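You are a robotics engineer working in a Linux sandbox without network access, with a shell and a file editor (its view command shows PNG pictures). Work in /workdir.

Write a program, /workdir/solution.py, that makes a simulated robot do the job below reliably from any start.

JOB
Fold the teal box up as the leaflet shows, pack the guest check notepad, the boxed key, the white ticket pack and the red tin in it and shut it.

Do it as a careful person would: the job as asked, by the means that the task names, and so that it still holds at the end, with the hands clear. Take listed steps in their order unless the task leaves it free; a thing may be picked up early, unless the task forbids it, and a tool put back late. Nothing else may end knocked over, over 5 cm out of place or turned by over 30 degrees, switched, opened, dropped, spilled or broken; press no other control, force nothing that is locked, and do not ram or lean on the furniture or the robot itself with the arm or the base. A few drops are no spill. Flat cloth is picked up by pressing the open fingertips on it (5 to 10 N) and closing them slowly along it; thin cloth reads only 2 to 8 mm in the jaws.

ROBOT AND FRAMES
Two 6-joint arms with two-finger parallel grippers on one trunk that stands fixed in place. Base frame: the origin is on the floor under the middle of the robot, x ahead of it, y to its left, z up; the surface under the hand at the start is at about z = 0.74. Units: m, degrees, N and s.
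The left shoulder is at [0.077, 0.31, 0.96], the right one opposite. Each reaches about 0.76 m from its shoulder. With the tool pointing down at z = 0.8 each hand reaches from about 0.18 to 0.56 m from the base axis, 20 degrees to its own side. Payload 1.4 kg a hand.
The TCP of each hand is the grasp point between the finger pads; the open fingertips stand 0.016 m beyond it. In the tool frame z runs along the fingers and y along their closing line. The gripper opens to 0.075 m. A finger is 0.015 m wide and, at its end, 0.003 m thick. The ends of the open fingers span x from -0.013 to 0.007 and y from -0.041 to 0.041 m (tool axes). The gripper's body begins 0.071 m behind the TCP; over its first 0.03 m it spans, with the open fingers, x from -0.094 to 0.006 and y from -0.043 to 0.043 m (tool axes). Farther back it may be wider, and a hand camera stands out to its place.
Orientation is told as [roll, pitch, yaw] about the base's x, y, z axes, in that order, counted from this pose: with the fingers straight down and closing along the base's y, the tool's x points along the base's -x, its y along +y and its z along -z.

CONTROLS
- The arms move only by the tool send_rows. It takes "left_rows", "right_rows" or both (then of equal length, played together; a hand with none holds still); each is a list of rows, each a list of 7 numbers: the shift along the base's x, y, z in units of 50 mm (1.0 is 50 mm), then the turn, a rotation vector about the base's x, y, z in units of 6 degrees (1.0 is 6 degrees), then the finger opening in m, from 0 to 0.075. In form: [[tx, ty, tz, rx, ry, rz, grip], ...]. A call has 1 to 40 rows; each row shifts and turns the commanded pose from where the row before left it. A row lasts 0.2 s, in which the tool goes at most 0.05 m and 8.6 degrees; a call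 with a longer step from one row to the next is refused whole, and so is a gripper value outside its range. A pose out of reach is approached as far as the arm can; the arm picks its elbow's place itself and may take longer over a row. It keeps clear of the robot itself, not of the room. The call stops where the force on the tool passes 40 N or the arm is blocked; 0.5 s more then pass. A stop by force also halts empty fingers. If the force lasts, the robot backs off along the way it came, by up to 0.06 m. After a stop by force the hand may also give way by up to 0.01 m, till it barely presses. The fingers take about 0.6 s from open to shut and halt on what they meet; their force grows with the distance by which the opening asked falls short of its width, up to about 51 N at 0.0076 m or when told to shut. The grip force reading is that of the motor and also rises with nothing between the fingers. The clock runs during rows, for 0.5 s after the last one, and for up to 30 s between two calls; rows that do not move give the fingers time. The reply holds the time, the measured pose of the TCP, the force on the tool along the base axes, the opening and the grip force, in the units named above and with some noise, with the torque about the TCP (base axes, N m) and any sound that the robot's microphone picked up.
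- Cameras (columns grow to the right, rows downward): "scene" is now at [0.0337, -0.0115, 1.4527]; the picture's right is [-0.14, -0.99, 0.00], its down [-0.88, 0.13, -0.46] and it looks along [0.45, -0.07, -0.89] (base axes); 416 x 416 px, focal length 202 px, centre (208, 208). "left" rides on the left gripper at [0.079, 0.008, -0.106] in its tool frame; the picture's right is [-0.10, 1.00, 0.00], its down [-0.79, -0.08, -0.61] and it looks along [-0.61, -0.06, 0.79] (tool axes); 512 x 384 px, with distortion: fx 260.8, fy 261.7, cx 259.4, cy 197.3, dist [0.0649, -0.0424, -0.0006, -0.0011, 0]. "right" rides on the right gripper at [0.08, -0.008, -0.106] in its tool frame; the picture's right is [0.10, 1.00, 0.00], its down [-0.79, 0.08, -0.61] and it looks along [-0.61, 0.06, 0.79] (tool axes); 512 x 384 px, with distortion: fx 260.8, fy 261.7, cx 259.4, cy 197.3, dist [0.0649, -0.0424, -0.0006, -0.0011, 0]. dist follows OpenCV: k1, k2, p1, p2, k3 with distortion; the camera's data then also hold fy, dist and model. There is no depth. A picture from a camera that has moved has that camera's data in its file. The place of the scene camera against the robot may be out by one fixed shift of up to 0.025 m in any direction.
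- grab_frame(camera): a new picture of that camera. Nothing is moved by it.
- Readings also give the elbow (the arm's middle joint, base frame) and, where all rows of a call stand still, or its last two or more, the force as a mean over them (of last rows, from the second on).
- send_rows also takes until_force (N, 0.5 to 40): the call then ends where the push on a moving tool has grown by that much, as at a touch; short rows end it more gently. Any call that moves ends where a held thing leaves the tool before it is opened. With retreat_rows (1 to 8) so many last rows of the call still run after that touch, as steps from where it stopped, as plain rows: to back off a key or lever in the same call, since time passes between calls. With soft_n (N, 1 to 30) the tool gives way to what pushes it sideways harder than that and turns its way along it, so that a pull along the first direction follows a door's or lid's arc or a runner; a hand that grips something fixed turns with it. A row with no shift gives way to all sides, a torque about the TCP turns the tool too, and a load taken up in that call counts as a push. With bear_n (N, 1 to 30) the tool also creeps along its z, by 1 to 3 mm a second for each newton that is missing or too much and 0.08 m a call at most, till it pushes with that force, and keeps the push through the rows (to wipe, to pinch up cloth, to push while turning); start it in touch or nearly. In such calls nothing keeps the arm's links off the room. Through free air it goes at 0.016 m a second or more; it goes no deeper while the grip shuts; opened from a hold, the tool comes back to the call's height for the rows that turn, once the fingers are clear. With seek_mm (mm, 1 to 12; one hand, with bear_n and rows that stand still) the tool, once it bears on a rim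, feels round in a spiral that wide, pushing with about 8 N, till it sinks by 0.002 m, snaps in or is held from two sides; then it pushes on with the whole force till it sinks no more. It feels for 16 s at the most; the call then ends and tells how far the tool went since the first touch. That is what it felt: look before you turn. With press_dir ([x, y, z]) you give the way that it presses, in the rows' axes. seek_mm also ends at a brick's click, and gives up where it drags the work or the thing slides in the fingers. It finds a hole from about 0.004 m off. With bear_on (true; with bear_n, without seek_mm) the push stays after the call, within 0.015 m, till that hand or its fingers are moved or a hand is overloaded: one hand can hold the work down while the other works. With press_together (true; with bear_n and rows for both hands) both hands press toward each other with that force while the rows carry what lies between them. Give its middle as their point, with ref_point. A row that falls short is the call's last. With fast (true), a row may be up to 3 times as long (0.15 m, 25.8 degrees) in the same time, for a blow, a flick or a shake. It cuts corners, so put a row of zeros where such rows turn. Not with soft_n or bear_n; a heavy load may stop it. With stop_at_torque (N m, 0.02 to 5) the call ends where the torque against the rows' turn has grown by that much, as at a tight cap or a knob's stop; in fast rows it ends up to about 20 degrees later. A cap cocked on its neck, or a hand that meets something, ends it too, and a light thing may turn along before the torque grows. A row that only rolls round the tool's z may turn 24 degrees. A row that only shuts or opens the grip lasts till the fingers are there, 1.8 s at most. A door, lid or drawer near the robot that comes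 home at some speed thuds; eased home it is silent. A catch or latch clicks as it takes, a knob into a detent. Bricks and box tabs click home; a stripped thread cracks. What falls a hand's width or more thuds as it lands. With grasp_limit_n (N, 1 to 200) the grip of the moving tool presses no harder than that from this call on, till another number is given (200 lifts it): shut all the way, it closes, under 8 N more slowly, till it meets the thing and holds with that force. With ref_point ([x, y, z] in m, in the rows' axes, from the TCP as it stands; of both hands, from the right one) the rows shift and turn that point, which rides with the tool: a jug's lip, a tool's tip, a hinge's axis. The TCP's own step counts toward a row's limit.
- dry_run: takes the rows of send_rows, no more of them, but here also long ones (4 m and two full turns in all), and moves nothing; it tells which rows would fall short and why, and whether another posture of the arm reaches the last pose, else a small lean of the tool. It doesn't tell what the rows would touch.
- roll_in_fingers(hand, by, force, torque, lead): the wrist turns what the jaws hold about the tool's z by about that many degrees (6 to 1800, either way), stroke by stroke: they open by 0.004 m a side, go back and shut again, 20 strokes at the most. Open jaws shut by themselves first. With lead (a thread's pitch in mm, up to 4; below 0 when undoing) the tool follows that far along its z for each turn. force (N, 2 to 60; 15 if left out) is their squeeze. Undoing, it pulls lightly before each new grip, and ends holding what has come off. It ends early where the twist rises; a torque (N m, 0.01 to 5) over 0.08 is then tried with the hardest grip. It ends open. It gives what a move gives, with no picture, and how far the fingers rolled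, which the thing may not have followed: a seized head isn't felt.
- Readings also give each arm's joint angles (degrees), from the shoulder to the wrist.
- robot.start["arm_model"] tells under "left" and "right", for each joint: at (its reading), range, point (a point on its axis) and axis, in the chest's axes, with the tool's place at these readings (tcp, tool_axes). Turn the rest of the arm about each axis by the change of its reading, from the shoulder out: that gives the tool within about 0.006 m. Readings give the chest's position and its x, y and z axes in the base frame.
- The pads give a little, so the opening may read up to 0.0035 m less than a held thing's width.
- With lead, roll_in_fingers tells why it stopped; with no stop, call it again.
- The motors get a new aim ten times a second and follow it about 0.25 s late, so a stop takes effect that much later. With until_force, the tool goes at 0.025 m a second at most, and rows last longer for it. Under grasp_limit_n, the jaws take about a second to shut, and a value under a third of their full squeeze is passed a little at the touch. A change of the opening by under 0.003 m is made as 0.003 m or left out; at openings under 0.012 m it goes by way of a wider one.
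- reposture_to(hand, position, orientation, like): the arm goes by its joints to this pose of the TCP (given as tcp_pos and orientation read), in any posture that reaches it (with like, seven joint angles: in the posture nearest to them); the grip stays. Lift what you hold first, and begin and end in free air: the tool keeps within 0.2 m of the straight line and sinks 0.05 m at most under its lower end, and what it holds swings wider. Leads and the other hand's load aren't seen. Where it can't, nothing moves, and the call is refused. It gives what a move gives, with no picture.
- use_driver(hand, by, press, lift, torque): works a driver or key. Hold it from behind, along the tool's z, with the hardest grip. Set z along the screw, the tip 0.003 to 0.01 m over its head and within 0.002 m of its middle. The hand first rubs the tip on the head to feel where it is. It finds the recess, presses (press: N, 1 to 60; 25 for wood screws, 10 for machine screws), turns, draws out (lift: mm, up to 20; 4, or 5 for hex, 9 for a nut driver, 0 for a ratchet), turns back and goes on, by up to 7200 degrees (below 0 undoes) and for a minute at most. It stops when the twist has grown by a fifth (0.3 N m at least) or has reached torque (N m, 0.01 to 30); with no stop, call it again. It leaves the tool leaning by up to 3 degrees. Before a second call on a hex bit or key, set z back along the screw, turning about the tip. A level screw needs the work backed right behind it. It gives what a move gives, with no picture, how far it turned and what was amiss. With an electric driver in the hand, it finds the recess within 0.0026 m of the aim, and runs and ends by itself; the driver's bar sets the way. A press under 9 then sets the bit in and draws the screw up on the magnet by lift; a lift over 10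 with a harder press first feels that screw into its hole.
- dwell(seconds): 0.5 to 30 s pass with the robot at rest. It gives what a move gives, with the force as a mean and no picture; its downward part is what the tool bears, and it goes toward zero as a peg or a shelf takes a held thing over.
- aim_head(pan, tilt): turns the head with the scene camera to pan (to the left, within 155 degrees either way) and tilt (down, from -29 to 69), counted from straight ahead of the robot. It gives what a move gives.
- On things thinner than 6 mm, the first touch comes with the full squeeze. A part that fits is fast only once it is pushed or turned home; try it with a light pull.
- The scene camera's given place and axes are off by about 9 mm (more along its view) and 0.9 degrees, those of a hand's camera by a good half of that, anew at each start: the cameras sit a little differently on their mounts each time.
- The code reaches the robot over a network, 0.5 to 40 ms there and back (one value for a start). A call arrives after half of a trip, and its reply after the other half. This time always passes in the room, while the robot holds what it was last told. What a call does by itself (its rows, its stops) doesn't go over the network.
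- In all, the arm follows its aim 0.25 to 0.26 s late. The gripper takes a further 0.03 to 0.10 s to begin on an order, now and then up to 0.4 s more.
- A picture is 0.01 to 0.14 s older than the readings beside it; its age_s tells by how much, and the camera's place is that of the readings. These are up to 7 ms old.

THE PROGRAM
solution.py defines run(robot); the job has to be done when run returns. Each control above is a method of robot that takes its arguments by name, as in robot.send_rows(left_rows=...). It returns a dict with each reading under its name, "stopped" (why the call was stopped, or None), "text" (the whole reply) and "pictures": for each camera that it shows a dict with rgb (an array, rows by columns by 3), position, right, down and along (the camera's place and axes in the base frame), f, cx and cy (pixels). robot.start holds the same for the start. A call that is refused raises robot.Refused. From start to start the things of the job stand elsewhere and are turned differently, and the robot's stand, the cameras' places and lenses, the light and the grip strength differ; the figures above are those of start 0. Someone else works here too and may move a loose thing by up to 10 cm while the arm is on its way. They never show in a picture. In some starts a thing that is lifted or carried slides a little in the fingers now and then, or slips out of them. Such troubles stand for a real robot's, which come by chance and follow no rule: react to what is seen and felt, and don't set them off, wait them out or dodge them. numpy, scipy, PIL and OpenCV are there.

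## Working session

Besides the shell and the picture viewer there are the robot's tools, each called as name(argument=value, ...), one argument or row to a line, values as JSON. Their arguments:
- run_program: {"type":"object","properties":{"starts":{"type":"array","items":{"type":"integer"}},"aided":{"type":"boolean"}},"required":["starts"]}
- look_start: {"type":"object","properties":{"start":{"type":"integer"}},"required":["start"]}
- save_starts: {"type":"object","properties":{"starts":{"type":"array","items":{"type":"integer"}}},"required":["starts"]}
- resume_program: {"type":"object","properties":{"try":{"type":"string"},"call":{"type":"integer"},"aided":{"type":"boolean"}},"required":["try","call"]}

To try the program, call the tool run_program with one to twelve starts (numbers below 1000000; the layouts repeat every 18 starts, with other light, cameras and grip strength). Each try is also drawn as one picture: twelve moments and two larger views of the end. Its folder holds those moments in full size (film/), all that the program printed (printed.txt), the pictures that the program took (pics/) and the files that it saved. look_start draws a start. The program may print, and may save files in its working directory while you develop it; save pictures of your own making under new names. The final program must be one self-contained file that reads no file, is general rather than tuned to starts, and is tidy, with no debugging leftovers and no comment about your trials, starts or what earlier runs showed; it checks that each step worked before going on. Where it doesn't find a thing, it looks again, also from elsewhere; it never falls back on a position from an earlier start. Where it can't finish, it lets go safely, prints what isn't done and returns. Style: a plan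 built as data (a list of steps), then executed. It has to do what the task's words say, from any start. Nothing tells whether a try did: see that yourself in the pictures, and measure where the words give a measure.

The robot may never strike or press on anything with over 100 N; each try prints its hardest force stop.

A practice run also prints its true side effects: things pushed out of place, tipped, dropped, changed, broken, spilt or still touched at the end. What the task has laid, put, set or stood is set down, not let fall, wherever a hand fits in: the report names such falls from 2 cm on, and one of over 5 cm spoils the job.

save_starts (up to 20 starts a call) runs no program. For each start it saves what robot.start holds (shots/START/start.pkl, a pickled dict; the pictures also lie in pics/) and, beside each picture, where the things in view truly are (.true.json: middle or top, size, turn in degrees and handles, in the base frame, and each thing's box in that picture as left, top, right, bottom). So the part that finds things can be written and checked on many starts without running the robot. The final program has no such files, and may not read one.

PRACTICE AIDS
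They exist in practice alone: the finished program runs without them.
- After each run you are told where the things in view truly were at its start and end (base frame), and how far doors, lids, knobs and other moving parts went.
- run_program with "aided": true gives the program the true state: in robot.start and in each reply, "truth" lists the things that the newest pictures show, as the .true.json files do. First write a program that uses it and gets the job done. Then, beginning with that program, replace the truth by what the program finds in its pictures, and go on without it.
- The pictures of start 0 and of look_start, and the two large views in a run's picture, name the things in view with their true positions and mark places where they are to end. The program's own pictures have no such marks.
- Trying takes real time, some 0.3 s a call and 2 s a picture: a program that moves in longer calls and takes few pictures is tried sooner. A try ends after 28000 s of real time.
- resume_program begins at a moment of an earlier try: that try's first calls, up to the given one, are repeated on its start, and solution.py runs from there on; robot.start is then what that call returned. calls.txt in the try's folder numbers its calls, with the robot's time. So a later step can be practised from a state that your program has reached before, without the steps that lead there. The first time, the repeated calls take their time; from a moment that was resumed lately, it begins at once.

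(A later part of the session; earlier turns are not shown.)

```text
truly, parts that move: teal box back wall turns from 90 (shut) to 0 (open) degrees: -0 at the start, -0.4 to 90.4 on the way, 87.9 at the end; teal box left back ear turns from 90 (shut) to 0 (open) degrees: 0 at the start, -10.7 to 152 on the way, 89.6 at the end; teal box lid turns from 90 (shut) to 0 (open) degrees: 0 at the start, -1.8 to 92.6 on the way, 92.6 at the end; teal box left side turns from 90 (shut) to 0 (open) degrees: 0 at the start, 0 to 143.1 on the way, 89.3 at the end; teal box left lid wing turns from 90 (shut) to 0 (open) degrees: 0 at the start, 0 to 162 on the way, 96.2 at the end; teal box lid flap turns from 90 (shut) to 0 (open) degrees: -0 at the start, -0.1 to 112.5 on the way, 87.3 at the end; teal box right back ear turns from 90 (shut) to 0 (open) degrees: 0 at the start, -10.4 to 147.8 on the way, 82.9 at the end; teal box right side turns from 90 (shut) to 0 (open) degrees: 0 at the start, 0 to 143 on the way, 89.3 at the end
The box is folded, packed and shut.

start 1048: the program ran to its end; ended at 1289 s after 716 calls; force stops 0; side effects: none; picture: runs/093_start1048/film.png
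truly, at the start (base frame, m): teal box middle [0.395, -0.255, 0.741], turned -18.0 degrees; guest check notepad middle [0.473, 0.194, 0.748], turned 6.0 degrees; teal box inside top [0.395, -0.254, 0.742], turned -18.0 degrees; boxed key middle [0.368, 0.236, 0.748], turned 102.0 degrees; white ticket pack middle [0.542, 0.299, 0.748], turned -84.0 degrees; red tin middle [0.565, 0.092, 0.748], turned -35.0 degrees; teal box left back ear middle [0.304, -0.119, 0.741], turned to 0.0 degrees (shut 90.0, open 0.0); teal box left side middle [0.272, -0.215, 0.741], turned to 0.0 degrees (shut 90.0, open 0.0); teal box left lid wing middle [0.345, -0.024, 0.741], turned to 0.0 degrees (shut 90.0, open 0.0); teal box back wall middle [0.426, -0.158, 0.741], turned to -0.0 degrees (shut 90.0, open 0.0); teal box lid middle [0.457, -0.064, 0.741], turned to 0.0 degrees (shut 90.0, open 0.0); teal box left front ear middle [0.241, -0.312, 0.741], turned to -0.0 degrees (shut 90.0, open 0.0); teal box front wall middle [0.363, -0.352, 0.741], turned to -0.0 degrees (shut 90.0, open 0.0); teal box lid flap middle [0.486, 0.026, 0.741], turned to -0.0 degrees (shut 90.0, open 0.0); teal box right back ear middle [0.548, -0.198, 0.741], turned to 0.0 degrees (shut 90.0, open 0.0); teal box wall top middle [0.354, -0.381, 0.741], turned to -0.0 degrees (shut 90.0, open 0.0)
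truly, at the end (base frame, m): red tin middle [0.415, -0.263, 0.766], turned -79.0 degrees; teal box left lid wing middle [0.346, -0.338, 0.775], turned to 93.8 degrees (shut 90.0, open 0.0); teal box left side middle [0.342, -0.343, 0.769], turned to 89.3 degrees (shut 90.0, open 0.0); short divider middle [0.316, -0.575, 0.755], turned -90.0 degrees; short divider middle [0.35, -0.575, 0.755], turned -90.0 degrees; divider rest middle [0.35, -0.575, 0.746], turned -90.0 degrees; long divider middle [0.384, -0.575, 0.755], turned -90.0 degrees; teal box wall top middle [0.466, -0.356, 0.796], turned to 88.0 degrees (shut 90.0, open 0.0); teal box lid middle [0.428, -0.288, 0.797], turned to 91.7 degrees (shut 90.0, open 0.0); teal box lid flap middle [0.463, -0.351, 0.774], turned to 88.1 degrees (shut 90.0, open 0.0); teal box inner wall middle [0.465, -0.354, 0.769], turned to 91.3 degrees (shut 90.0, open 0.0); teal box front wall middle [0.467, -0.358, 0.769], turned to 89.5 degrees (shut 90.0, open 0.0); teal box back wall middle [0.394, -0.227, 0.769], turned to 87.8 degrees (shut 90.0, open 0.0); keepsake box lid middle [0.522, -0.558, 0.756], turned -91.0 degrees; teal box right back ear middle [0.458, -0.194, 0.768], turned to 89.5 degrees (shut 90.0, open 0.0); teal box right lid wing middle [0.514, -0.244, 0.775], turned to 93.7 degrees (shut 90.0, open 0.0)
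truly, parts that move: teal box left back ear turns from 90 (shut) to 0 (open) degrees: 0 at the start, -10.3 to 152.8 on the way, 90 at the end; teal box left side turns from 90 (shut) to 0 (open) degrees: 0 at the start, 0 to 142.9 on the way, 89.3 at the end; teal box left lid wing turns from 90 (shut) to 0 (open) degrees: 0 at the start, 0 to 157.9 on the way, 93.8 at the end; teal box back wall turns from 90 (shut) to 0 (open) degrees: -0 at the start, -1.2 to 90.4 on the way, 87.8 at the end; teal box lid turns from 90 (shut) to 0 (open) degrees: 0 at the start, -1 to 91.7 on the way, 91.7 at the end; teal box left front ear turns from 90 (shut) to 0 (open) degrees: -0 at the start, -10.4 to 152.4 on the way, 89.6 at the end; teal box front wall turns from 90 (shut) to 0 (open) degrees: -0 at the start, -0.3 to 90.5 on the way, 89.5 at the end; teal box lid flap turns from 90 (shut) to 0 (open) degrees: -0 at the start, -0 to 113.9 on the way, 88.1 at the end
The box is folded, packed and shut.

start 1049: the program ran to its end; ended at 1407 s after 784 calls; force stops 0; side effects: none; picture: runs/093_start1049/film.png
truly, at the start (base frame, m): teal box middle [0.424, -0.185, 0.741], turned -167.0 degrees; guest check notepad middle [0.521, 0.139, 0.748], turned -79.0 degrees; teal box inside top [0.424, -0.186, 0.742], turned -167.0 degrees; boxed key middle [0.365, 0.148, 0.748], turned 172.0 degrees; white ticket pack middle [0.651, 0.155, 0.748], turned 156.0 degrees; red tin middle [0.628, 0.068, 0.748], turned -110.0 degrees; teal box right side middle [0.299, -0.214, 0.741], turned to 0.0 degrees (shut 90.0, open 0.0); teal box front wall middle [0.4, -0.085, 0.741], turned to -0.0 degrees (shut 90.0, open 0.0); teal box right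 front ear middle [0.276, -0.116, 0.741], turned to -0.0 degrees (shut 90.0, open 0.0); teal box wall top middle [0.393, -0.056, 0.741], turned to -0.0 degrees (shut 90.0, open 0.0); teal box back wall middle [0.447, -0.284, 0.741], turned to -0.0 degrees (shut 90.0, open 0.0); teal box right back ear middle [0.322, -0.313, 0.741], turned to 0.0 degrees (shut 90.0, open 0.0); teal box inner wall middle [0.387, -0.028, 0.741], turned to -0.0 degrees (shut 90.0, open 0.0); teal box left side middle [0.549, -0.155, 0.741], turned to 0.0 degrees (shut 90.0, open 0.0); teal box left front ear middle [0.525, -0.057, 0.741], turned to -0.0 degrees (shut 90.0, open 0.0); teal box left back ear middle [0.572, -0.254, 0.741], turned to 0.0 degrees (shut 90.0, open 0.0)
truly, at the end (base frame, m): red tin middle [0.428, -0.3, 0.766], turned -160.0 degrees; teal box left lid wing middle [0.352, -0.369, 0.774], turned to 94.4 degrees (shut 90.0, open 0.0); teal box left side middle [0.348, -0.373, 0.769], turned to 89.4 degrees (shut 90.0, open 0.0); teal box wall top middle [0.469, -0.401, 0.796], turned to 88.1 degrees (shut 90.0, open 0.0); teal box lid middle [0.439, -0.329, 0.795], turned to 93.0 degrees (shut 90.0, open 0.0); short divider middle [0.366, -0.625, 0.755], turned -90.0 degrees; teal box lid flap middle [0.467, -0.395, 0.77], turned to 86.9 degrees (shut 90.0, open 0.0); teal box inner wall middle [0.468, -0.399, 0.769], turned to 91.1 degrees (shut 90.0, open 0.0); teal box front wall middle [0.47, -0.403, 0.769], turned to 89.5 degrees (shut 90.0, open 0.0); short divider middle [0.4, -0.625, 0.755], turned -90.0 degrees; teal box back wall middle [0.412, -0.265, 0.769], turned to 87.9 degrees (shut 90.0, open 0.0); divider rest middle [0.4, -0.625, 0.746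], turned -90.0 degrees; long divider middle [0.434, -0.625, 0.755], turned -90.0 degrees; teal box right back ear middle [0.48, -0.24, 0.769], turned to 89.5 degrees (shut 90.0, open 0.0); teal box right lid wing middle [0.53, -0.295, 0.774], turned to 90.4 degrees (shut 90.0, open 0.0); teal box right side middle [0.535, -0.295, 0.769], turned to 89.5 degrees (shut 90.0, open 0.0)
truly, parts that move: teal box right side turns from 90 (shut) to 0 (open) degrees: 0 at the start, 0 to 145.8 on the way, 89.5 at the end; teal box front wall turns from 90 (shut) to 0 (open) degrees: -0 at the start, -0.2 to 90.5 on the way, 89.5 at the end; teal box right front ear turns from 90 (shut) to 0 (open) degrees: -0 at the start, -18.5 to 148.2 on the way, 89.6 at the end; teal box wall top turns from 90 (shut) to 0 (open) degrees: -0 at the start, -0.4 to 89.3 on the way, 88.1 at the end; teal box back wall turns from 90 (shut) to 0 (open) degrees: -0 at the start, -1.3 to 90.4 on the way, 87.9 at the end; teal box right back ear turns from 90 (shut) to 0 (open) degrees: 0 at the start, -18.5 to 149.6 on the way, 89.5 at the end; teal box inner wall turns from 90 (shut) to 0 (open) degrees: -0 at the start, -0.7 to 131.1 on the way, 91.1 at the end; teal box left side turns from 90 (shut) to 0 (open) degrees: 0 at the start, 0 to 144.7 on the way, 89.4 at the end
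The box is folded, packed and shut.

start 1050: the program ran to its end; ended at 1347 s after 763 calls; force stops 0; side effects: none; picture: runs/093_start1050/film.png
truly, at the start (base frame, m): teal box middle [0.387, -0.209, 0.741], turned -169.0 degrees; guest check notepad middle [0.501, 0.137, 0.748], turned 115.0 degrees; teal box inside top [0.388, -0.211, 0.742], turned -169.0 degrees; boxed key middle [0.341, 0.12, 0.748], turned -60.0 degrees; white ticket pack middle [0.621, 0.134, 0.748], turned 110.0 degrees; red tin middle [0.5, 0.003, 0.748], turned -44.0 degrees; teal box right side middle [0.261, -0.235, 0.741], turned to 0.0 degrees (shut 90.0, open 0.0); teal box front wall middle [0.367, -0.109, 0.741], turned to -0.0 degrees (shut 90.0, open 0.0); teal box right front ear middle [0.242, -0.135, 0.741], turned to -0.0 degrees (shut 90.0, open 0.0); teal box back wall middle [0.408, -0.31, 0.741], turned to -0.0 degrees (shut 90.0, open 0.0); teal box right back ear middle [0.282, -0.334, 0.741], turned to 0.0 degrees (shut 90.0, open 0.0); teal box wall top middle [0.361, -0.08, 0.741], turned to -0.0 degrees (shut 90.0, open 0.0); teal box inner wall middle [0.355, -0.051, 0.741], turned to -0.0 degrees (shut 90.0, open 0.0); teal box left side middle [0.513, -0.184, 0.741], turned to 0.0 degrees (shut 90.0, open 0.0); teal box left front ear middle [0.493, -0.085, 0.741], turned to -0.0 degrees (shut 90.0, open 0.0); teal box left back ear middle [0.533, -0.284, 0.741], turned to 0.0 degrees (shut 90.0, open 0.0)
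truly, at the end (base frame, m): white ticket pack middle [0.374, -0.401, 0.766], turned -80.0 degrees; teal box left lid wing middle [0.275, -0.394, 0.775], turned to 95.6 degrees (shut 90.0, open 0.0); teal box left side middle [0.27, -0.397, 0.769], turned to 89.4 degrees (shut 90.0, open 0.0); teal box wall top middle [0.382, -0.45, 0.796], turned to 87.1 degrees (shut 90.0, open 0.0); teal box lid middle [0.368, -0.373, 0.796], turned to 92.2 degrees (shut 90.0, open 0.0); teal box lid flap middle [0.381, -0.444, 0.772], turned to 87.7 degrees (shut 90.0, open 0.0); teal box inner wall middle [0.382, -0.447, 0.769], turned to 92.1 degrees (shut 90.0, open 0.0); teal box front wall middle [0.383, -0.452, 0.769], turned to 89.5 degrees (shut 90.0, open 0.0); teal box back wall middle [0.356, -0.304, 0.769], turned to 87.8 degrees (shut 90.0, open 0.0); teal box right side middle [0.469, -0.36, 0.769], turned to 89.3 degrees (shut 90.0, open 0.0); short divider middle [0.316, -0.675, 0.755], turned -90.0 degrees; short divider middle [0.35, -0.675, 0.755], turned -90.0 degrees; divider rest middle [0.35, -0.675, 0.746], turned -90.0 degrees; long divider middle [0.384, -0.675, 0.755], turned -90.0 degrees; keepsake box lid middle [0.52, -0.658, 0.756], turned -90.0 degrees
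truly, parts that move: teal box right side turns from 90 (shut) to 0 (open) degrees: 0 at the start, 0 to 145.8 on the way, 89.3 at the end; teal box front wall turns from 90 (shut) to 0 (open) degrees: -0 at the start, -0.2 to 90.6 on the way, 89.5 at the end; teal box right front ear turns from 90 (shut) to 0 (open) degrees: -0 at the start, -17.2 to 152.9 on the way, 89.6 at the end; teal box back wall turns from 90 (shut) to 0 (open) degrees: -0 at the start, -3.4 to 90.4 on the way, 87.8 at the end; teal box right back ear turns from 90 (shut) to 0 (open) degrees: 0 at the start, -17.1 to 150.6 on the way, 90 at the end; teal box wall top turns from 90 (shut) to 0 (open) degrees: -0 at the start, -0.9 to 89.7 on the way, 87.1 at the end; teal box inner wall turns from 90 (shut) to 0 (open) degrees: -0 at the start, -0.3 to 128.4 on the way, 92.1 at the end; teal box left side turns from 90 (shut) to 0 (open) degrees: 0 at the start, 0 to 142.6 on the way, 89.4 at the end
The box is folded, packed and shut.

start 1051: the program ran to its end; ended at 1510 s after 858 calls; force stops 0; side effects: none; picture: runs/093_start1051/film.png
truly, at the start (base frame, m): teal box middle [0.447, -0.277, 0.741], turned -9.0 degrees; guest check notepad middle [0.469, 0.109, 0.748], turned 116.0 degrees; teal box inside top [0.448, -0.275, 0.742], turned -9.0 degrees; boxed key middle [0.339, 0.009, 0.75], turned 90.0 degrees; white ticket pack middle [0.712, 0.138, 0.748], turned 96.0 degrees; red tin middle [0.598, 0.155, 0.748], turned -18.0 degrees; teal box left back ear middle [0.337, -0.156, 0.741], turned to 0.0 degrees (shut 90.0, open 0.0); teal box left side middle [0.32, -0.256, 0.741], turned to -0.0 degrees (shut 90.0, open 0.0); teal box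 back wall middle [0.463, -0.176, 0.741], turned to 0.0 degrees (shut 90.0, open 0.0); teal box left lid wing middle [0.362, -0.056, 0.741], turned to -0.0 degrees (shut 90.0, open 0.0); teal box left front ear middle [0.305, -0.357, 0.741], turned to 0.0 degrees (shut 90.0, open 0.0); teal box lid middle [0.479, -0.078, 0.741], turned to -0.0 degrees (shut 90.0, open 0.0); teal box front wall middle [0.431, -0.378, 0.741], turned to -0.0 degrees (shut 90.0, open 0.0); teal box wall top middle [0.427, -0.407, 0.741], turned to 0.0 degrees (shut 90.0, open 0.0); teal box right back ear middle [0.59, -0.196, 0.741], turned to 0.0 degrees (shut 90.0, open 0.0); teal box right side middle [0.574, -0.297, 0.741], turned to -0.0 degrees (shut 90.0, open 0.0)
truly, at the end (base frame, m): white ticket pack middle [0.445, -0.353, 0.766], turned 122.0 degrees; red tin middle [0.414, -0.304, 0.766], turned 30.0 degrees; teal box left lid wing middle [0.347, -0.381, 0.774], turned to 93.0 degrees (shut 90.0, open 0.0); teal box left side middle [0.344, -0.385, 0.769], turned to 89.3 degrees (shut 90.0, open 0.0); teal box lid middle [0.428, -0.328, 0.796], turned to 92.3 degrees (shut 90.0, open 0.0); teal box wall top middle [0.468, -0.395, 0.796], turned to 86.1 degrees (shut 90.0, open 0.0); teal box lid flap middle [0.465, -0.389, 0.772], turned to 87.5 degrees (shut 90.0, open 0.0); teal box inner wall middle [0.467, -0.392, 0.769], turned to 93.2 degrees (shut 90.0, open 0.0); teal box front wall middle [0.469, -0.397, 0.769], turned to 89.5 degrees (shut 90.0, open 0.0); teal box back wall middle [0.391, -0.268, 0.769], turned to 87.8 degrees (shut 90.0, open 0.0); short divider middle [0.366, -0.725, 0.755], turned -90.0 degrees; teal box right side middle [0.517, -0.28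, 0.769], turned to 89.3 degrees (shut 90.0, open 0.0); short divider middle [0.4, -0.725, 0.755], turned -90.0 degrees; divider rest middle [0.4, -0.725, 0.746], turned -90.0 degrees; long divider middle [0.434, -0.725, 0.755], turned -90.0 degrees
truly, parts that move: teal box left back ear turns from 90 (shut) to 0 (open) degrees: 0 at the start, -16.6 to 152.2 on the way, 88.6 at the end; teal box left side turns from 90 (shut) to 0 (open) degrees: -0 at the start, -0 to 145.2 on the way, 89.3 at the end; teal box back wall turns from 90 (shut) to 0 (open) degrees: 0 at the start, -0.4 to 90.4 on the way, 87.8 at the end; teal box left lid wing turns from 90 (shut) to 0 (open) degrees: -0 at the start, -0 to 157.8 on the way, 93 at the end; teal box left front ear turns from 90 (shut) to 0 (open) degrees: 0 at the start, -16.7 to 153.3 on the way, 89.6 at the end; teal box lid turns from 90 (shut) to 0 (open) degrees: -0 at the start, -1.4 to 92.3 on the way, 92.3 at the end; teal box front wall turns from 90 (shut) to 0 (open) degrees: -0 at the start, -0.2 to 90.5 on the way, 89.5 at the end; teal box wall top turns from 90 (shut) to 0 (open) degrees: 0 at the start, -1.3 to 89.1 on the way, 86.1 at the end
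The box is folded, packed and shut.

start 1052: the program ran to its end; ended at 1336 s after 764 calls; force stops 0; side effects: none; picture: runs/093_start1052/film.png
truly, at the start (base frame, m): teal box middle [0.376, -0.389, 0.741], turned 2.0 degrees; guest check notepad middle [0.379, 0.043, 0.748], turned 139.0 degrees; teal box inside top [0.376, -0.388, 0.742], turned 2.0 degrees; boxed key middle [0.616, 0.057, 0.748], turned 48.0 degrees; white ticket pack middle [0.5, 0.131, 0.748], turned -98.0 degrees; red tin middle [0.517, -0.064, 0.748], turned 4.0 degrees; teal box left back ear middle [0.245, -0.292, 0.741], turned to 0.0 degrees (shut 90.0, open 0.0); teal box back wall middle [0.373, -0.287, 0.741], turned to -0.0 degrees (shut 90.0, open 0.0); teal box left lid wing middle [0.251, -0.189, 0.741], turned to 0.0 degrees (shut 90.0, open 0.0); teal box lid middle [0.37, -0.189, 0.741], turned to 0.0 degrees (shut 90.0, open 0.0); teal box left side middle [0.248, -0.394, 0.741], turned to 0.0 degrees (shut 90.0, open 0.0); teal box lid flap middle [0.367, -0.094, 0.741], turned to -0.0 degrees (shut 90.0, open 0.0); teal box right lid wing middle [0.489, -0.181, 0.741], turned to 0.0 degrees (shut 90.0, open 0.0); teal box right back ear middle [0.501, -0.284, 0.741], turned to 0.0 degrees (shut 90.0, open 0.0); teal box right side middle [0.505, -0.385, 0.741], turned to 0.0 degrees (shut 90.0, open 0.0); teal box left front ear middle [0.252, -0.495, 0.741], turned to -0.0 degrees (shut 90.0, open 0.0)
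truly, at the end (base frame, m): boxed key middle [0.376, -0.397, 0.75], turned 13.0 degrees; teal box left lid wing middle [0.275, -0.39, 0.772], turned to 91.6 degrees (shut 90.0, open 0.0); teal box left side middle [0.272, -0.394, 0.769], turned to 89.5 degrees (shut 90.0, open 0.0); teal box wall top middle [0.385, -0.444, 0.796], turned to 88.6 degrees (shut 90.0, open 0.0); teal box lid middle [0.37, -0.368, 0.794], turned to 93.9 degrees (shut 90.0, open 0.0); teal box inner wall middle [0.385, -0.442, 0.769], turned to 90.6 degrees (shut 90.0, open 0.0); teal box front wall middle [0.386, -0.447, 0.769], turned to 89.5 degrees (shut 90.0, open 0.0); teal box back wall middle [0.356, -0.299, 0.769], turned to 87.9 degrees (shut 90.0, open 0.0); teal box right side middle [0.47, -0.353, 0.769], turned to 89.5 degrees (shut 90.0, open 0.0); short divider middle [0.316, -0.725, 0.755], turned -90.0 degrees; short divider middle [0.35, -0.725, 0.755], turned -90.0 degrees; divider rest middle [0.35, -0.725, 0.746], turned -90.0 degrees; long divider middle [0.384, -0.725, 0.755], turned -90.0 degrees
truly, parts that move: teal box left back ear turns from 90 (shut) to 0 (open) degrees: 0 at the start, -12.5 to 152.5 on the way, 88.7 at the end; teal box back wall turns from 90 (shut) to 0 (open) degrees: -0 at the start, -1.3 to 90.4 on the way, 87.9 at the end; teal box left lid wing turns from 90 (shut) to 0 (open) degrees: 0 at the start, 0 to 154.7 on the way, 91.6 at the end; teal box lid turns from 90 (shut) to 0 (open) degrees: 0 at the start, -1.7 to 93.9 on the way, 93.9 at the end; teal box left side turns from 90 (shut) to 0 (open) degrees: 0 at the start, 0 to 143.9 on the way, 89.5 at the end; teal box lid flap turns from 90 (shut) to 0 (open) degrees: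 -0 at the start, -0 to 106.2 on the way, 86 at the end; teal box right lid wing turns from 90 (shut) to 0 (open) degrees: 0 at the start, 0 to 159.9 on the way, 95.5 at the end; teal box right back ear turns from 90 (shut) to 0 (open) degrees: 0 at the start, -12.1 to 145.7 on the way, 85.3 at the end
The box is folded, packed and shut.

start 1053: the program ran to its end; ended at 1268 s after 726 calls; force stops 0; side effects: red tin was let fall 2 cm into its place; picture: runs/093_start1053/film.png
truly, at the start (base frame, m): teal box middle [0.486, -0.332, 0.741], turned 38.0 degrees; guest check notepad middle [0.552, 0.13, 0.748], turned -171.0 degrees; teal box inside top [0.485, -0.331, 0.742], turned 38.0 degrees; boxed key middle [0.4, 0.094, 0.748], turned 91.0 degrees; white ticket pack middle [0.681, 0.037, 0.748], turned -118.0 degrees; red tin middle [0.519, 0.012, 0.748], turned -148.0 degrees; teal box lid middle [0.363, -0.174, 0.741], turned to 0.0 degrees (shut 90.0, open 0.0); teal box left lid wing middle [0.267, -0.244, 0.741], turned to 0.0 degrees (shut 90.0, open 0.0); teal box back wall middle [0.423, -0.252, 0.741], turned to -0.0 degrees (shut 90.0, open 0.0); teal box left back ear middle [0.322, -0.331, 0.741], turned to 0.0 degrees (shut 90.0, open 0.0); teal box lid flap middle [0.305, -0.099, 0.741], turned to 0.0 degrees (shut 90.0, open 0.0); teal box right lid wing middle [0.454, -0.098, 0.741], turned to 0.0 degrees (shut 90.0, open 0.0); teal box left side middle [0.384, -0.411, 0.741], turned to 0.0 degrees (shut 90.0, open 0.0); teal box right back ear middle [0.525, -0.173, 0.741], turned to 0.0 degrees (shut 90.0, open 0.0); teal box right side middle [0.587, -0.253, 0.741], turned to -0.0 degrees (shut 90.0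, open 0.0); teal box front wall middle [0.549, -0.413, 0.741], turned to -0.0 degrees (shut 90.0, open 0.0)
truly, at the end (base frame, m): teal box middle [0.462, -0.32, 0.741], turned 15.0 degrees; guest check notepad middle [0.458, -0.284, 0.75], turned -74.0 degrees; boxed key middle [0.468, -0.341, 0.75], turned 15.0 degrees; white ticket pack middle [0.471, -0.343, 0.766], turned -76.0 degrees; red tin middle [0.455, -0.282, 0.766], turned -5.0 degrees; teal box left lid wing middle [0.369, -0.342, 0.774], turned to 95.0 degrees (shut 90.0, open 0.0); teal box left side middle [0.364, -0.345, 0.769], turned to 89.4 degrees (shut 90.0, open 0.0); teal box wall top middle [0.481, -0.39, 0.796], turned to 88.4 degrees (shut 90.0, open 0.0); teal box lid middle [0.461, -0.314, 0.795], turned to 92.9 degrees (shut 90.0, open 0.0); teal box lid flap middle [0.479, -0.384, 0.771], turned to 87.1 degrees (shut 90.0, open 0.0); teal box inner wall middle [0.48, -0.387, 0.769], turned to 90.8 degrees (shut 90.0, open 0.0); teal box front wall middle [0.481, -0.392, 0.769], turned to 89.5 degrees (shut 90.0, open 0.0); teal box back wall middle [0.443, -0.246, 0.769], turned to 87.9 degrees (shut 90.0, open 0.0); short divider middle [0.416, -0.675, 0.755], turned -90.0 degrees; short divider middle [0.45, -0.675, 0.755], turned -90.0 degrees; teal box right front ear middle [0.55, -0.371, 0.769], turned to 89.6 degrees (shut 90.0, open 0.0)
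truly, parts that move: teal box lid turns from 90 (shut) to 0 (open) degrees: 0 at the start, -1.8 to 92.9 on the way, 92.9 at the end; teal box left lid wing turns from 90 (shut) to 0 (open) degrees: 0 at the start, 0 to 160 on the way, 95 at the end; teal box back wall turns from 90 (shut) to 0 (open) degrees: -0 at the start, -1 to 90.4 on the way, 87.9 at the end; teal box left back ear turns from 90 (shut) to 0 (open) degrees: 0 at the start, -30.3 to 152.7 on the way, 90 at the end; teal box lid flap turns from 90 (shut) to 0 (open) degrees: 0 at the start, 0 to 105.5 on the way, 87.1 at the end; teal box right lid wing turns from 90 (shut) to 0 (open) degrees: 0 at the start, 0 to 157.4 on the way, 93.6 at the end; teal box left side turns from 90 (shut) to 0 (open) degrees: 0 at the start, 0 to 150.7 on the way, 89.4 at the end; teal box right back ear turns from 90 (shut) to 0 (open) degrees: 0 at the start, -25.2 to 152.3 on the way, 89.6 at the end
The box is folded, packed and shut.

start 1054: the program ran to its end; ended at 1262 s after 736 calls; force stops 0; side effects: none; picture: runs/093_start1054/film.png
truly, at the start (base frame, m): teal box middle [0.37, -0.303, 0.741], turned 23.0 degrees; guest check notepad middle [0.447, 0.144, 0.748], turned -171.0 degrees; teal box inside top [0.37, -0.302, 0.742], turned 23.0 degrees; boxed key middle [0.303, 0.177, 0.748], turned -86.0 degrees; white ticket pack middle [0.551, 0.187, 0.748], turned 117.0 degrees; red tin middle [0.227, 0.114, 0.748], turned -7.0 degrees; teal box lid middle [0.293, -0.118, 0.741], turned to -0.0 degrees (shut 90.0, open 0.0); teal box right lid wing middle [0.401, -0.068, 0.741], turned to 0.0 degrees (shut 90.0, open 0.0); teal box lid flap middle [0.256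, -0.03, 0.741], turned to -0.0 degrees (shut 90.0, open 0.0); teal box back wall middle [0.331, -0.208, 0.741], turned to -0.0 degrees (shut 90.0, open 0.0); teal box right back ear middle [0.45, -0.16, 0.741], turned to 0.0 degrees (shut 90.0, open 0.0); teal box left lid wing middle [0.182, -0.16, 0.741], turned to 0.0 degrees (shut 90.0, open 0.0); teal box left back ear middle [0.213, -0.259, 0.741], turned to 0.0 degrees (shut 90.0, open 0.0); teal box right side middle [0.489, -0.253, 0.741], turned to 0.0 degrees (shut 90.0, open 0.0); teal box left side middle [0.252, -0.352, 0.741], turned to 0.0 degrees (shut 90.0, open 0.0); leaflet middle [0.66, -0.124, 0.873], turned -87.0 degrees
truly, at the end (base frame, m): white ticket pack middle [0.406, -0.38, 0.766], turned -70.0 degrees; red tin middle [0.385, -0.327, 0.766], turned 21.0 degrees; teal box left lid wing middle [0.307, -0.387, 0.773], turned to 93.3 degrees (shut 90.0, open 0.0); teal box left side middle [0.303, -0.391, 0.769], turned to 89.4 degrees (shut 90.0, open 0.0); teal box wall top middle [0.422, -0.426, 0.796], turned to 88.0 degrees (shut 90.0, open 0.0); teal box lid middle [0.397, -0.353, 0.795], turned to 93.1 degrees (shut 90.0, open 0.0); teal box lid flap middle [0.42, -0.421, 0.77], turned to 86.8 degrees (shut 90.0, open 0.0); teal box inner wall middle [0.421, -0.424, 0.769], turned to 91.2 degrees (shut 90.0, open 0.0); teal box front wall middle [0.423, -0.429, 0.769], turned to 89.5 degrees (shut 90.0, open 0.0); short divider middle [0.266, -0.625, 0.755], turned -90.0 degrees; short divider middle [0.3, -0.625, 0.755], turned -90.0 degrees; long divider middle [0.334, -0.625, 0.755], turned -90.0 degrees; divider rest middle [0.3, -0.625, 0.746], turned -90.0 degrees; teal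 box back wall middle [0.374, -0.286, 0.769], turned to 87.9 degrees (shut 90.0, open 0.0); teal box right side middle [0.494, -0.325, 0.769], turned to 89.4 degrees (shut 90.0, open 0.0); keepsake box lid middle [0.47, -0.608, 0.756], turned -90.0 degrees
truly, parts that move: teal box lid turns from 90 (shut) to 0 (open) degrees: -0 at the start, -1.5 to 93.1 on the way, 93.1 at the end; teal box right lid wing turns from 90 (shut) to 0 (open) degrees: 0 at the start, 0 to 163.1 on the way, 97.6 at the end; teal box lid flap turns from 90 (shut) to 0 (open) degrees: -0 at the start, -0.1 to 108.8 on the way, 86.8 at the end; teal box back wall turns from 90 (shut) to 0 (open) degrees: -0 at the start, -0.9 to 90.4 on the way, 87.9 at the end; teal box right back ear turns from 90 (shut) to 0 (open) degrees: 0 at the start, -22.1 to 150.1 on the way, 87.6 at the end; teal box left lid wing turns from 90 (shut) to 0 (open) degrees: 0 at the start, 0 to 157.7 on the way, 93.3 at the end; teal box left back ear turns from 90 (shut) to 0 (open) degrees: 0 at the start, -7.8 to 152.1 on the way, 90 at the end; teal box right side turns from 90 (shut) to 0 (open) degrees: 0 at the start, 0 to 147.6 on the way, 89.4 at the end
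The box is folded, packed and shut.

start 1055: the program ran to its end; ended at 1323 s after 734 calls; force stops 0; side effects: none; picture: runs/093_start1055/film.png
truly, at the start (base frame, m): teal box middle [0.461, -0.283, 0.741], turned 1.0 degrees; guest check notepad middle [0.45, 0.146, 0.748], turned 33.0 degrees; teal box inside top [0.461, -0.282, 0.742], turned 1.0 degrees; boxed key middle [0.331, 0.182, 0.748], turned -72.0 degrees; white ticket pack middle [0.654, 0.215, 0.748], turned 34.0 degrees; red tin middle [0.549, 0.235, 0.748], turned -85.0 degrees; teal box left lid wing middle [0.339, -0.08, 0.741], turned to 0.0 degrees (shut 90.0, open 0.0); teal box left back ear middle [0.331, -0.183, 0.741], turned to 0.0 degrees (shut 90.0, open 0.0); teal box lid middle [0.458, -0.082, 0.741], turned to 0.0 degrees (shut 90.0, open 0.0); teal box back wall middle [0.46, -0.181, 0.741], turned to -0.0 degrees (shut 90.0, open 0.0); teal box lid flap middle [0.456, 0.012, 0.741], turned to -0.0 degrees (shut 90.0, open 0.0); teal box left side middle [0.333, -0.285, 0.741], turned to 0.0 degrees (shut 90.0, open 0.0); teal box right lid wing middle [0.577, -0.076, 0.741], turned to 0.0 degrees (shut 90.0, open 0.0); teal box right back ear middle [0.588, -0.179, 0.741], turned to 0.0 degrees (shut 90.0, open 0.0); teal box left front ear middle [0.335, -0.386, 0.741], turned to -0.0 degrees (shut 90.0, open 0.0); teal box front wall middle [0.463, -0.385, 0.741], turned to -0.0 degrees (shut 90.0, open 0.0)
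truly, at the end (base frame, m): red tin middle [0.409, -0.322, 0.766], turned 34.0 degrees; teal box left lid wing middle [0.327, -0.38, 0.775], turned to 93.6 degrees (shut 90.0, open 0.0); teal box left side middle [0.323, -0.383, 0.769], turned to 89.3 degrees (shut 90.0, open 0.0); teal box wall top middle [0.44, -0.426, 0.796], turned to 87.0 degrees (shut 90.0, open 0.0); teal box lid middle [0.419, -0.351, 0.796], turned to 92.3 degrees (shut 90.0, open 0.0); teal box inner wall middle [0.439, -0.423, 0.769], turned to 92.3 degrees (shut 90.0, open 0.0); teal box front wall middle [0.44, -0.428, 0.769], turned to 89.5 degrees (shut 90.0, open 0.0); short divider middle [0.366, -0.625, 0.755], turned -90.0 degrees; teal box back wall middle [0.4, -0.283, 0.769], turned to 87.8 degrees (shut 90.0, open 0.0); short divider middle [0.4, -0.625, 0.755], turned -90.0 degrees; divider rest middle [0.4, -0.625, 0.746], turned -90.0 degrees; long divider middle [0.434, -0.625, 0.755], turned -90.0 degrees; teal box right side middle [0.518, -0.329, 0.769], turned to 89.7 degrees (shut 90.0, open 0.0); keepsake box lid middle [0.57, -0.608, 0.756], turned -90.0 degrees
truly, parts that move: teal box left lid wing turns from 90 (shut) to 0 (open) degrees: 0 at the start, 0 to 158.1 on the way, 93.6 at the end; teal box left back ear turns from 90 (shut) to 0 (open) degrees: 0 at the start, -13.7 to 152.2 on the way, 88.6 at the end; teal box lid turns from 90 (shut) to 0 (open) degrees: 0 at the start, -1.5 to 92.3 on the way, 92.3 at the end; teal box back wall turns from 90 (shut) to 0 (open) degrees: -0 at the start, -1.5 to 90.4 on the way, 87.8 at the end; teal box lid flap turns from 90 (shut) to 0 (open) degrees: -0 at the start, -0 to 105.8 on the way, 87.6 at the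 end; teal box left side turns from 90 (shut) to 0 (open) degrees: 0 at the start, 0 to 144.6 on the way, 89.3 at the end; teal box right lid wing turns from 90 (shut) to 0 (open) degrees: 0 at the start, 0 to 155.6 on the way, 92.8 at the end; teal box right back ear turns from 90 (shut) to 0 (open) degrees: 0 at the start, -11.6 to 152.9 on the way, 86.9 at the end
The box is folded, packed and shut.

start 1056: the program ran to its end; ended at 1219 s after 689 calls; force stops 0; side effects: none; picture: runs/093_start1056/film.png
truly, at the start (base frame, m): teal box middle [0.342, -0.277, 0.741], turned -9.0 degrees; guest check notepad middle [0.563, 0.017, 0.748], turned -119.0 degrees; teal box inside top [0.342, -0.276, 0.742], turned -9.0 degrees; boxed key middle [0.247, 0.076, 0.748], turned -99.0 degrees; white ticket pack middle [0.398, 0.131, 0.748], turned 80.0 degrees; red tin middle [0.239, -0.055, 0.75], turned -145.0 degrees; teal box back wall middle [0.359, -0.177, 0.741], turned to -0.0 degrees (shut 90.0, open 0.0); teal box front wall middle [0.325, -0.378, 0.741], turned to -0.0 degrees (shut 90.0, open 0.0); teal box left side middle [0.215, -0.256, 0.741], turned to 0.0 degrees (shut 90.0, open 0.0); teal box right side middle [0.469, -0.299, 0.741], turned to -0.0 degrees (shut 90.0, open 0.0); teal box wall top middle [0.32, -0.408, 0.741], turned to -0.0 degrees (shut 90.0, open 0.0); teal box left back ear middle [0.232, -0.156, 0.741], turned to 0.0 degrees (shut 90.0, open 0.0); teal box right back ear middle [0.485, -0.198, 0.741], turned to 0.0 degrees (shut 90.0, open 0.0); teal box left front ear middle [0.199, -0.356, 0.741], turned to -0.0 degrees (shut 90.0, open 0.0); teal box inner wall middle [0.316, -0.437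, 0.741], turned to -0.0 degrees (shut 90.0, open 0.0); teal box right front ear middle [0.452, -0.399, 0.741], turned to -0.0 degrees (shut 90.0, open 0.0)
truly, at the end (base frame, m): boxed key middle [0.395, -0.385, 0.75], turned 21.0 degrees; white ticket pack middle [0.405, -0.382, 0.766], turned -69.0 degrees; teal box left lid wing middle [0.298, -0.39, 0.775], turned to 94.0 degrees (shut 90.0, open 0.0); teal box left side middle [0.294, -0.393, 0.769], turned to 89.3 degrees (shut 90.0, open 0.0); teal box wall top middle [0.414, -0.426, 0.796], turned to 88.6 degrees (shut 90.0, open 0.0); teal box lid middle [0.387, -0.353, 0.796], turned to 92.2 degrees (shut 90.0, open 0.0); teal box lid flap middle [0.412, -0.42, 0.772], turned to 87.7 degrees (shut 90.0, open 0.0); teal box inner wall middle [0.413, -0.423, 0.769], turned to 90.6 degrees (shut 90.0, open 0.0); teal box front wall middle [0.415, -0.428, 0.769], turned to 89.5 degrees (shut 90.0, open 0.0); teal box back wall middle [0.363, -0.287, 0.769], turned to 87.8 degrees (shut 90.0, open 0.0); teal box right side middle [0.484, -0.323, 0.769], turned to 89.3 degrees (shut 90.0, open 0.0); short divider middle [0.266, -0.725, 0.755], turned -90.0 degrees; short divider middle [0.3, -0.725, 0.755], turned -90.0 degrees; long divider middle [0.334, -0.725, 0.755], turned -90.0 degrees; divider rest middle [0.3, -0.725, 0.746], turned -90.0 degrees; keepsake box lid middle [0.47, -0.708, 0.756], turned -90.0 degrees
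truly, parts that move: teal box back wall turns from 90 (shut) to 0 (open) degrees: -0 at the start, -0.8 to 90.4 on the way, 87.8 at the end; teal box front wall turns from 90 (shut) to 0 (open) degrees: -0 at the start, -0.2 to 90.6 on the way, 89.5 at the end; teal box left side turns from 90 (shut) to 0 (open) degrees: 0 at the start, 0 to 145.3 on the way, 89.3 at the end; teal box right side turns from 90 (shut) to 0 (open) degrees: -0 at the start, -0 to 143.3 on the way, 89.3 at the end; teal box wall top turns from 90 (shut) to 0 (open) degrees: -0 at the start, -0.4 to 90.9 on the way, 88.6 at the end; teal box left back ear turns from 90 (shut) to 0 (open) degrees: 0 at the start, -17 to 152 on the way, 88.5 at the end; teal box right back ear turns from 90 (shut) to 0 (open) degrees: 0 at the start, -11.1 to 148.9 on the way, 85 at the end; teal box left front ear turns from 90 (shut) to 0 (open) degrees: -0 at the start, -17.1 to 152.5 on the way, 89.6 at the end
The box is folded, packed and shut.
```

```bash
cd /workdir && ls runs/093_start1046 runs/093_start1046/pics | head -100; cat runs/093_start1046/printed.txt; tail -150 runs/093_start1046/calls.txt | cut -c1-200
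```

```text
runs/093_start1046:
calls.txt
film
film.png
pics
printed.txt
solution.py

runs/093_start1046/pics:
000_left.json
000_left.png
000_right.json
000_right.png
000_scene.json
000_scene.png
003_scene.json
003_scene.png
004_right.json
004_right.png
006_right.json
006_right.png
009_right.json
009_right.png
011_right.json
011_right.png
014_right.json
014_right.png
016_right.json
016_right.png
019_right.json
019_right.png
022_right.json
022_right.png
024_left.json
024_left.png
027_left.json
027_left.png
029_left.json
029_left.png
032_left.json
032_left.png
034_left.json
034_left.png
037_left.json
037_left.png
039_left.json
039_left.png
042_left.json
042_left.png
045_scene.json
045_scene.png
046_scene.json
046_scene.png
047_scene.json
047_scene.png
048_scene.json
048_scene.png
049_scene.json
049_scene.png
050_scene.json
050_scene.png
051_scene.json
051_scene.png
053_left.json
053_left.png
066_left.json
066_left.png
069_scene.json
069_scene.png
072_scene.json
072_scene.png
073_right.json
073_right.png
086_scene.json
086_scene.png
087_right.json
087_right.png
099_scene.json
099_scene.png
100_right.json
100_right.png
112_scene.json
112_scene.png
113_right.json
113_right.png
126_scene.json
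126_scene.png
127_right.json
127_right.png
140_scene.json
140_scene.png
141_right.json
141_right.png
156_scene.json
156_scene.png
157_right.json
157_right.png
173_scene.json
173_scene.png
174_right.json
Trying again: no hand gets at the boxed key.
Trying again: the box does not look as it should.
Trying again: the box does not look as it should.
Stopped: the box does not look as it should. Not done: pack the boxed key; pack the white ticket pack; pack the red tin; shut the lid.
549 928.3 s send_rows
550 929.4 s send_rows
551 930.7 s send_rows
552 930.7 s grab_frame
553 930.7 s grab_frame
554 934.4 s send_rows
555 934.4 s grab_frame
556 934.5 s grab_frame
557 936.1 s send_rows
558 937.4 s send_rows
559 942.9 s send_rows
560 953.4 s dwell
561 956.5 s send_rows
562 957.8 s send_rows
563 960.0 s send_rows
564 961.1 s send_rows
565 963.1 s send_rows
566 964.2 s send_rows
567 965.7 s send_rows
568 967.0 s send_rows
569 968.8 s send_rows
570 970.3 s send_rows
571 971.4 s send_rows
572 972.9 s send_rows
573 974.6 s send_rows
574 974.6 s grab_frame
575 974.6 s grab_frame
576 981.3 s send_rows
577 981.3 s grab_frame
578 981.5 s grab_frame
579 987.5 s send_rows
580 987.5 s grab_frame
581 988.4 s send_rows
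582 989.3 s send_rows
583 990.8 s send_rows
584 993.1 s send_rows
585 995.0 s send_rows
586 995.9 s send_rows
587 997.6 s send_rows
588 998.8 s send_rows
589 1000.5 s send_rows
590 1000.5 s grab_frame
591 1002.4 s send_rows
592 1002.4 s grab_frame
593 1003.2 s send_rows
594 1004.1 s send_rows
595 1005.6 s send_rows
596 1007.9 s send_rows
597 1009.5 s send_rows
598 1010.4 s send_rows
599 1012.1 s send_rows
600 1013.0 s send_rows
601 1014.7 s send_rows
602 1014.7 s grab_frame
603 1020.6 s send_rows
604 1027.0 s send_rows
605 1027.0 s grab_frame
606 1027.8 s send_rows
607 1028.8 s send_rows
608 1030.3 s send_rows
609 1032.8 s send_rows
610 1038.2 s send_rows
611 1038.2 s grab_frame
612 1038.2 s grab_frame
613 1039.8 s send_rows
614 1040.7 s send_rows
615 1042.4 s send_rows
616 1043.6 s send_rows
617 1045.3 s send_rows
618 1045.3 s grab_frame
619 1048.5 s send_rows
620 1048.5 s grab_frame
621 1048.8 s grab_frame
622 1054.8 s send_rows
623 1054.8 s grab_frame
624 1055.7 s send_rows
625 1056.6 s send_rows
626 1058.1 s send_rows
627 1060.4 s send_rows
628 1066.3 s send_rows
629 1066.3 s grab_frame
630 1066.4 s grab_frame
631 1068.0 s send_rows
632 1068.9 s send_rows
633 1070.7 s send_rows
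634 1071.8 s send_rows
635 1073.5 s send_rows
636 1073.5 s grab_frame
637 1077.2 s send_rows
638 1077.2 s grab_frame
639 1078.7 s send_rows
640 1079.6 s send_rows
641 1081.3 s send_rows
642 1082.5 s send_rows
643 1087.4 s send_rows
644 1088.5 s send_rows
645 1091.2 s send_rows
646 1091.2 s grab_frame
647 1093.0 s aim_head
648 1093.0 s grab_frame
649 1095.0 s aim_head
650 1095.0 s grab_frame
651 1099.1 s send_rows
652 1099.1 s grab_frame
653 1101.6 s send_rows
654 1101.6 s grab_frame
655 1106.0 s send_rows
656 1109.1 s send_rows
657 1109.1 s grab_frame
658 1111.6 s send_rows
659 1111.6 s grab_frame
660 1115.5 s send_rows
661 1116.7 s aim_head
662 1116.7 s grab_frame
663 1120.7 s send_rows
664 1120.7 s grab_frame
665 1121.7 s send_rows
666 1122.6 s send_rows
667 1124.1 s send_rows
668 1130.0 s send_rows
669 1131.2 s send_rows
670 1135.7 s send_rows
671 1135.7 s grab_frame
672 1136.2 s grab_frame
673 1136.9 s grab_frame
674 1137.1 s grab_frame
675 1137.3 s grab_frame
676 1141.5 s send_rows
677 1141.5 s grab_frame
678 1142.6 s send_rows
679 1143.5 s send_rows
680 1145.0 s send_rows
681 1150.9 s send_rows
682 1152.0 s send_rows
683 1156.6 s send_rows
684 1156.6 s grab_frame
685 1157.0 s grab_frame
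686 1161.7 s send_rows
687 1161.7 s grab_frame
688 1162.9 s send_rows
689 1163.8 s send_rows
690 1165.2 s send_rows
691 1166.0 s reposture_to
692 1170.4 s send_rows
693 1171.7 s send_rows
694 1175.6 s send_rows
695 1175.6 s grab_frame
696 1176.2 s grab_frame
697 1177.4 s grab_frame
698 1178.6 s grab_frame
```

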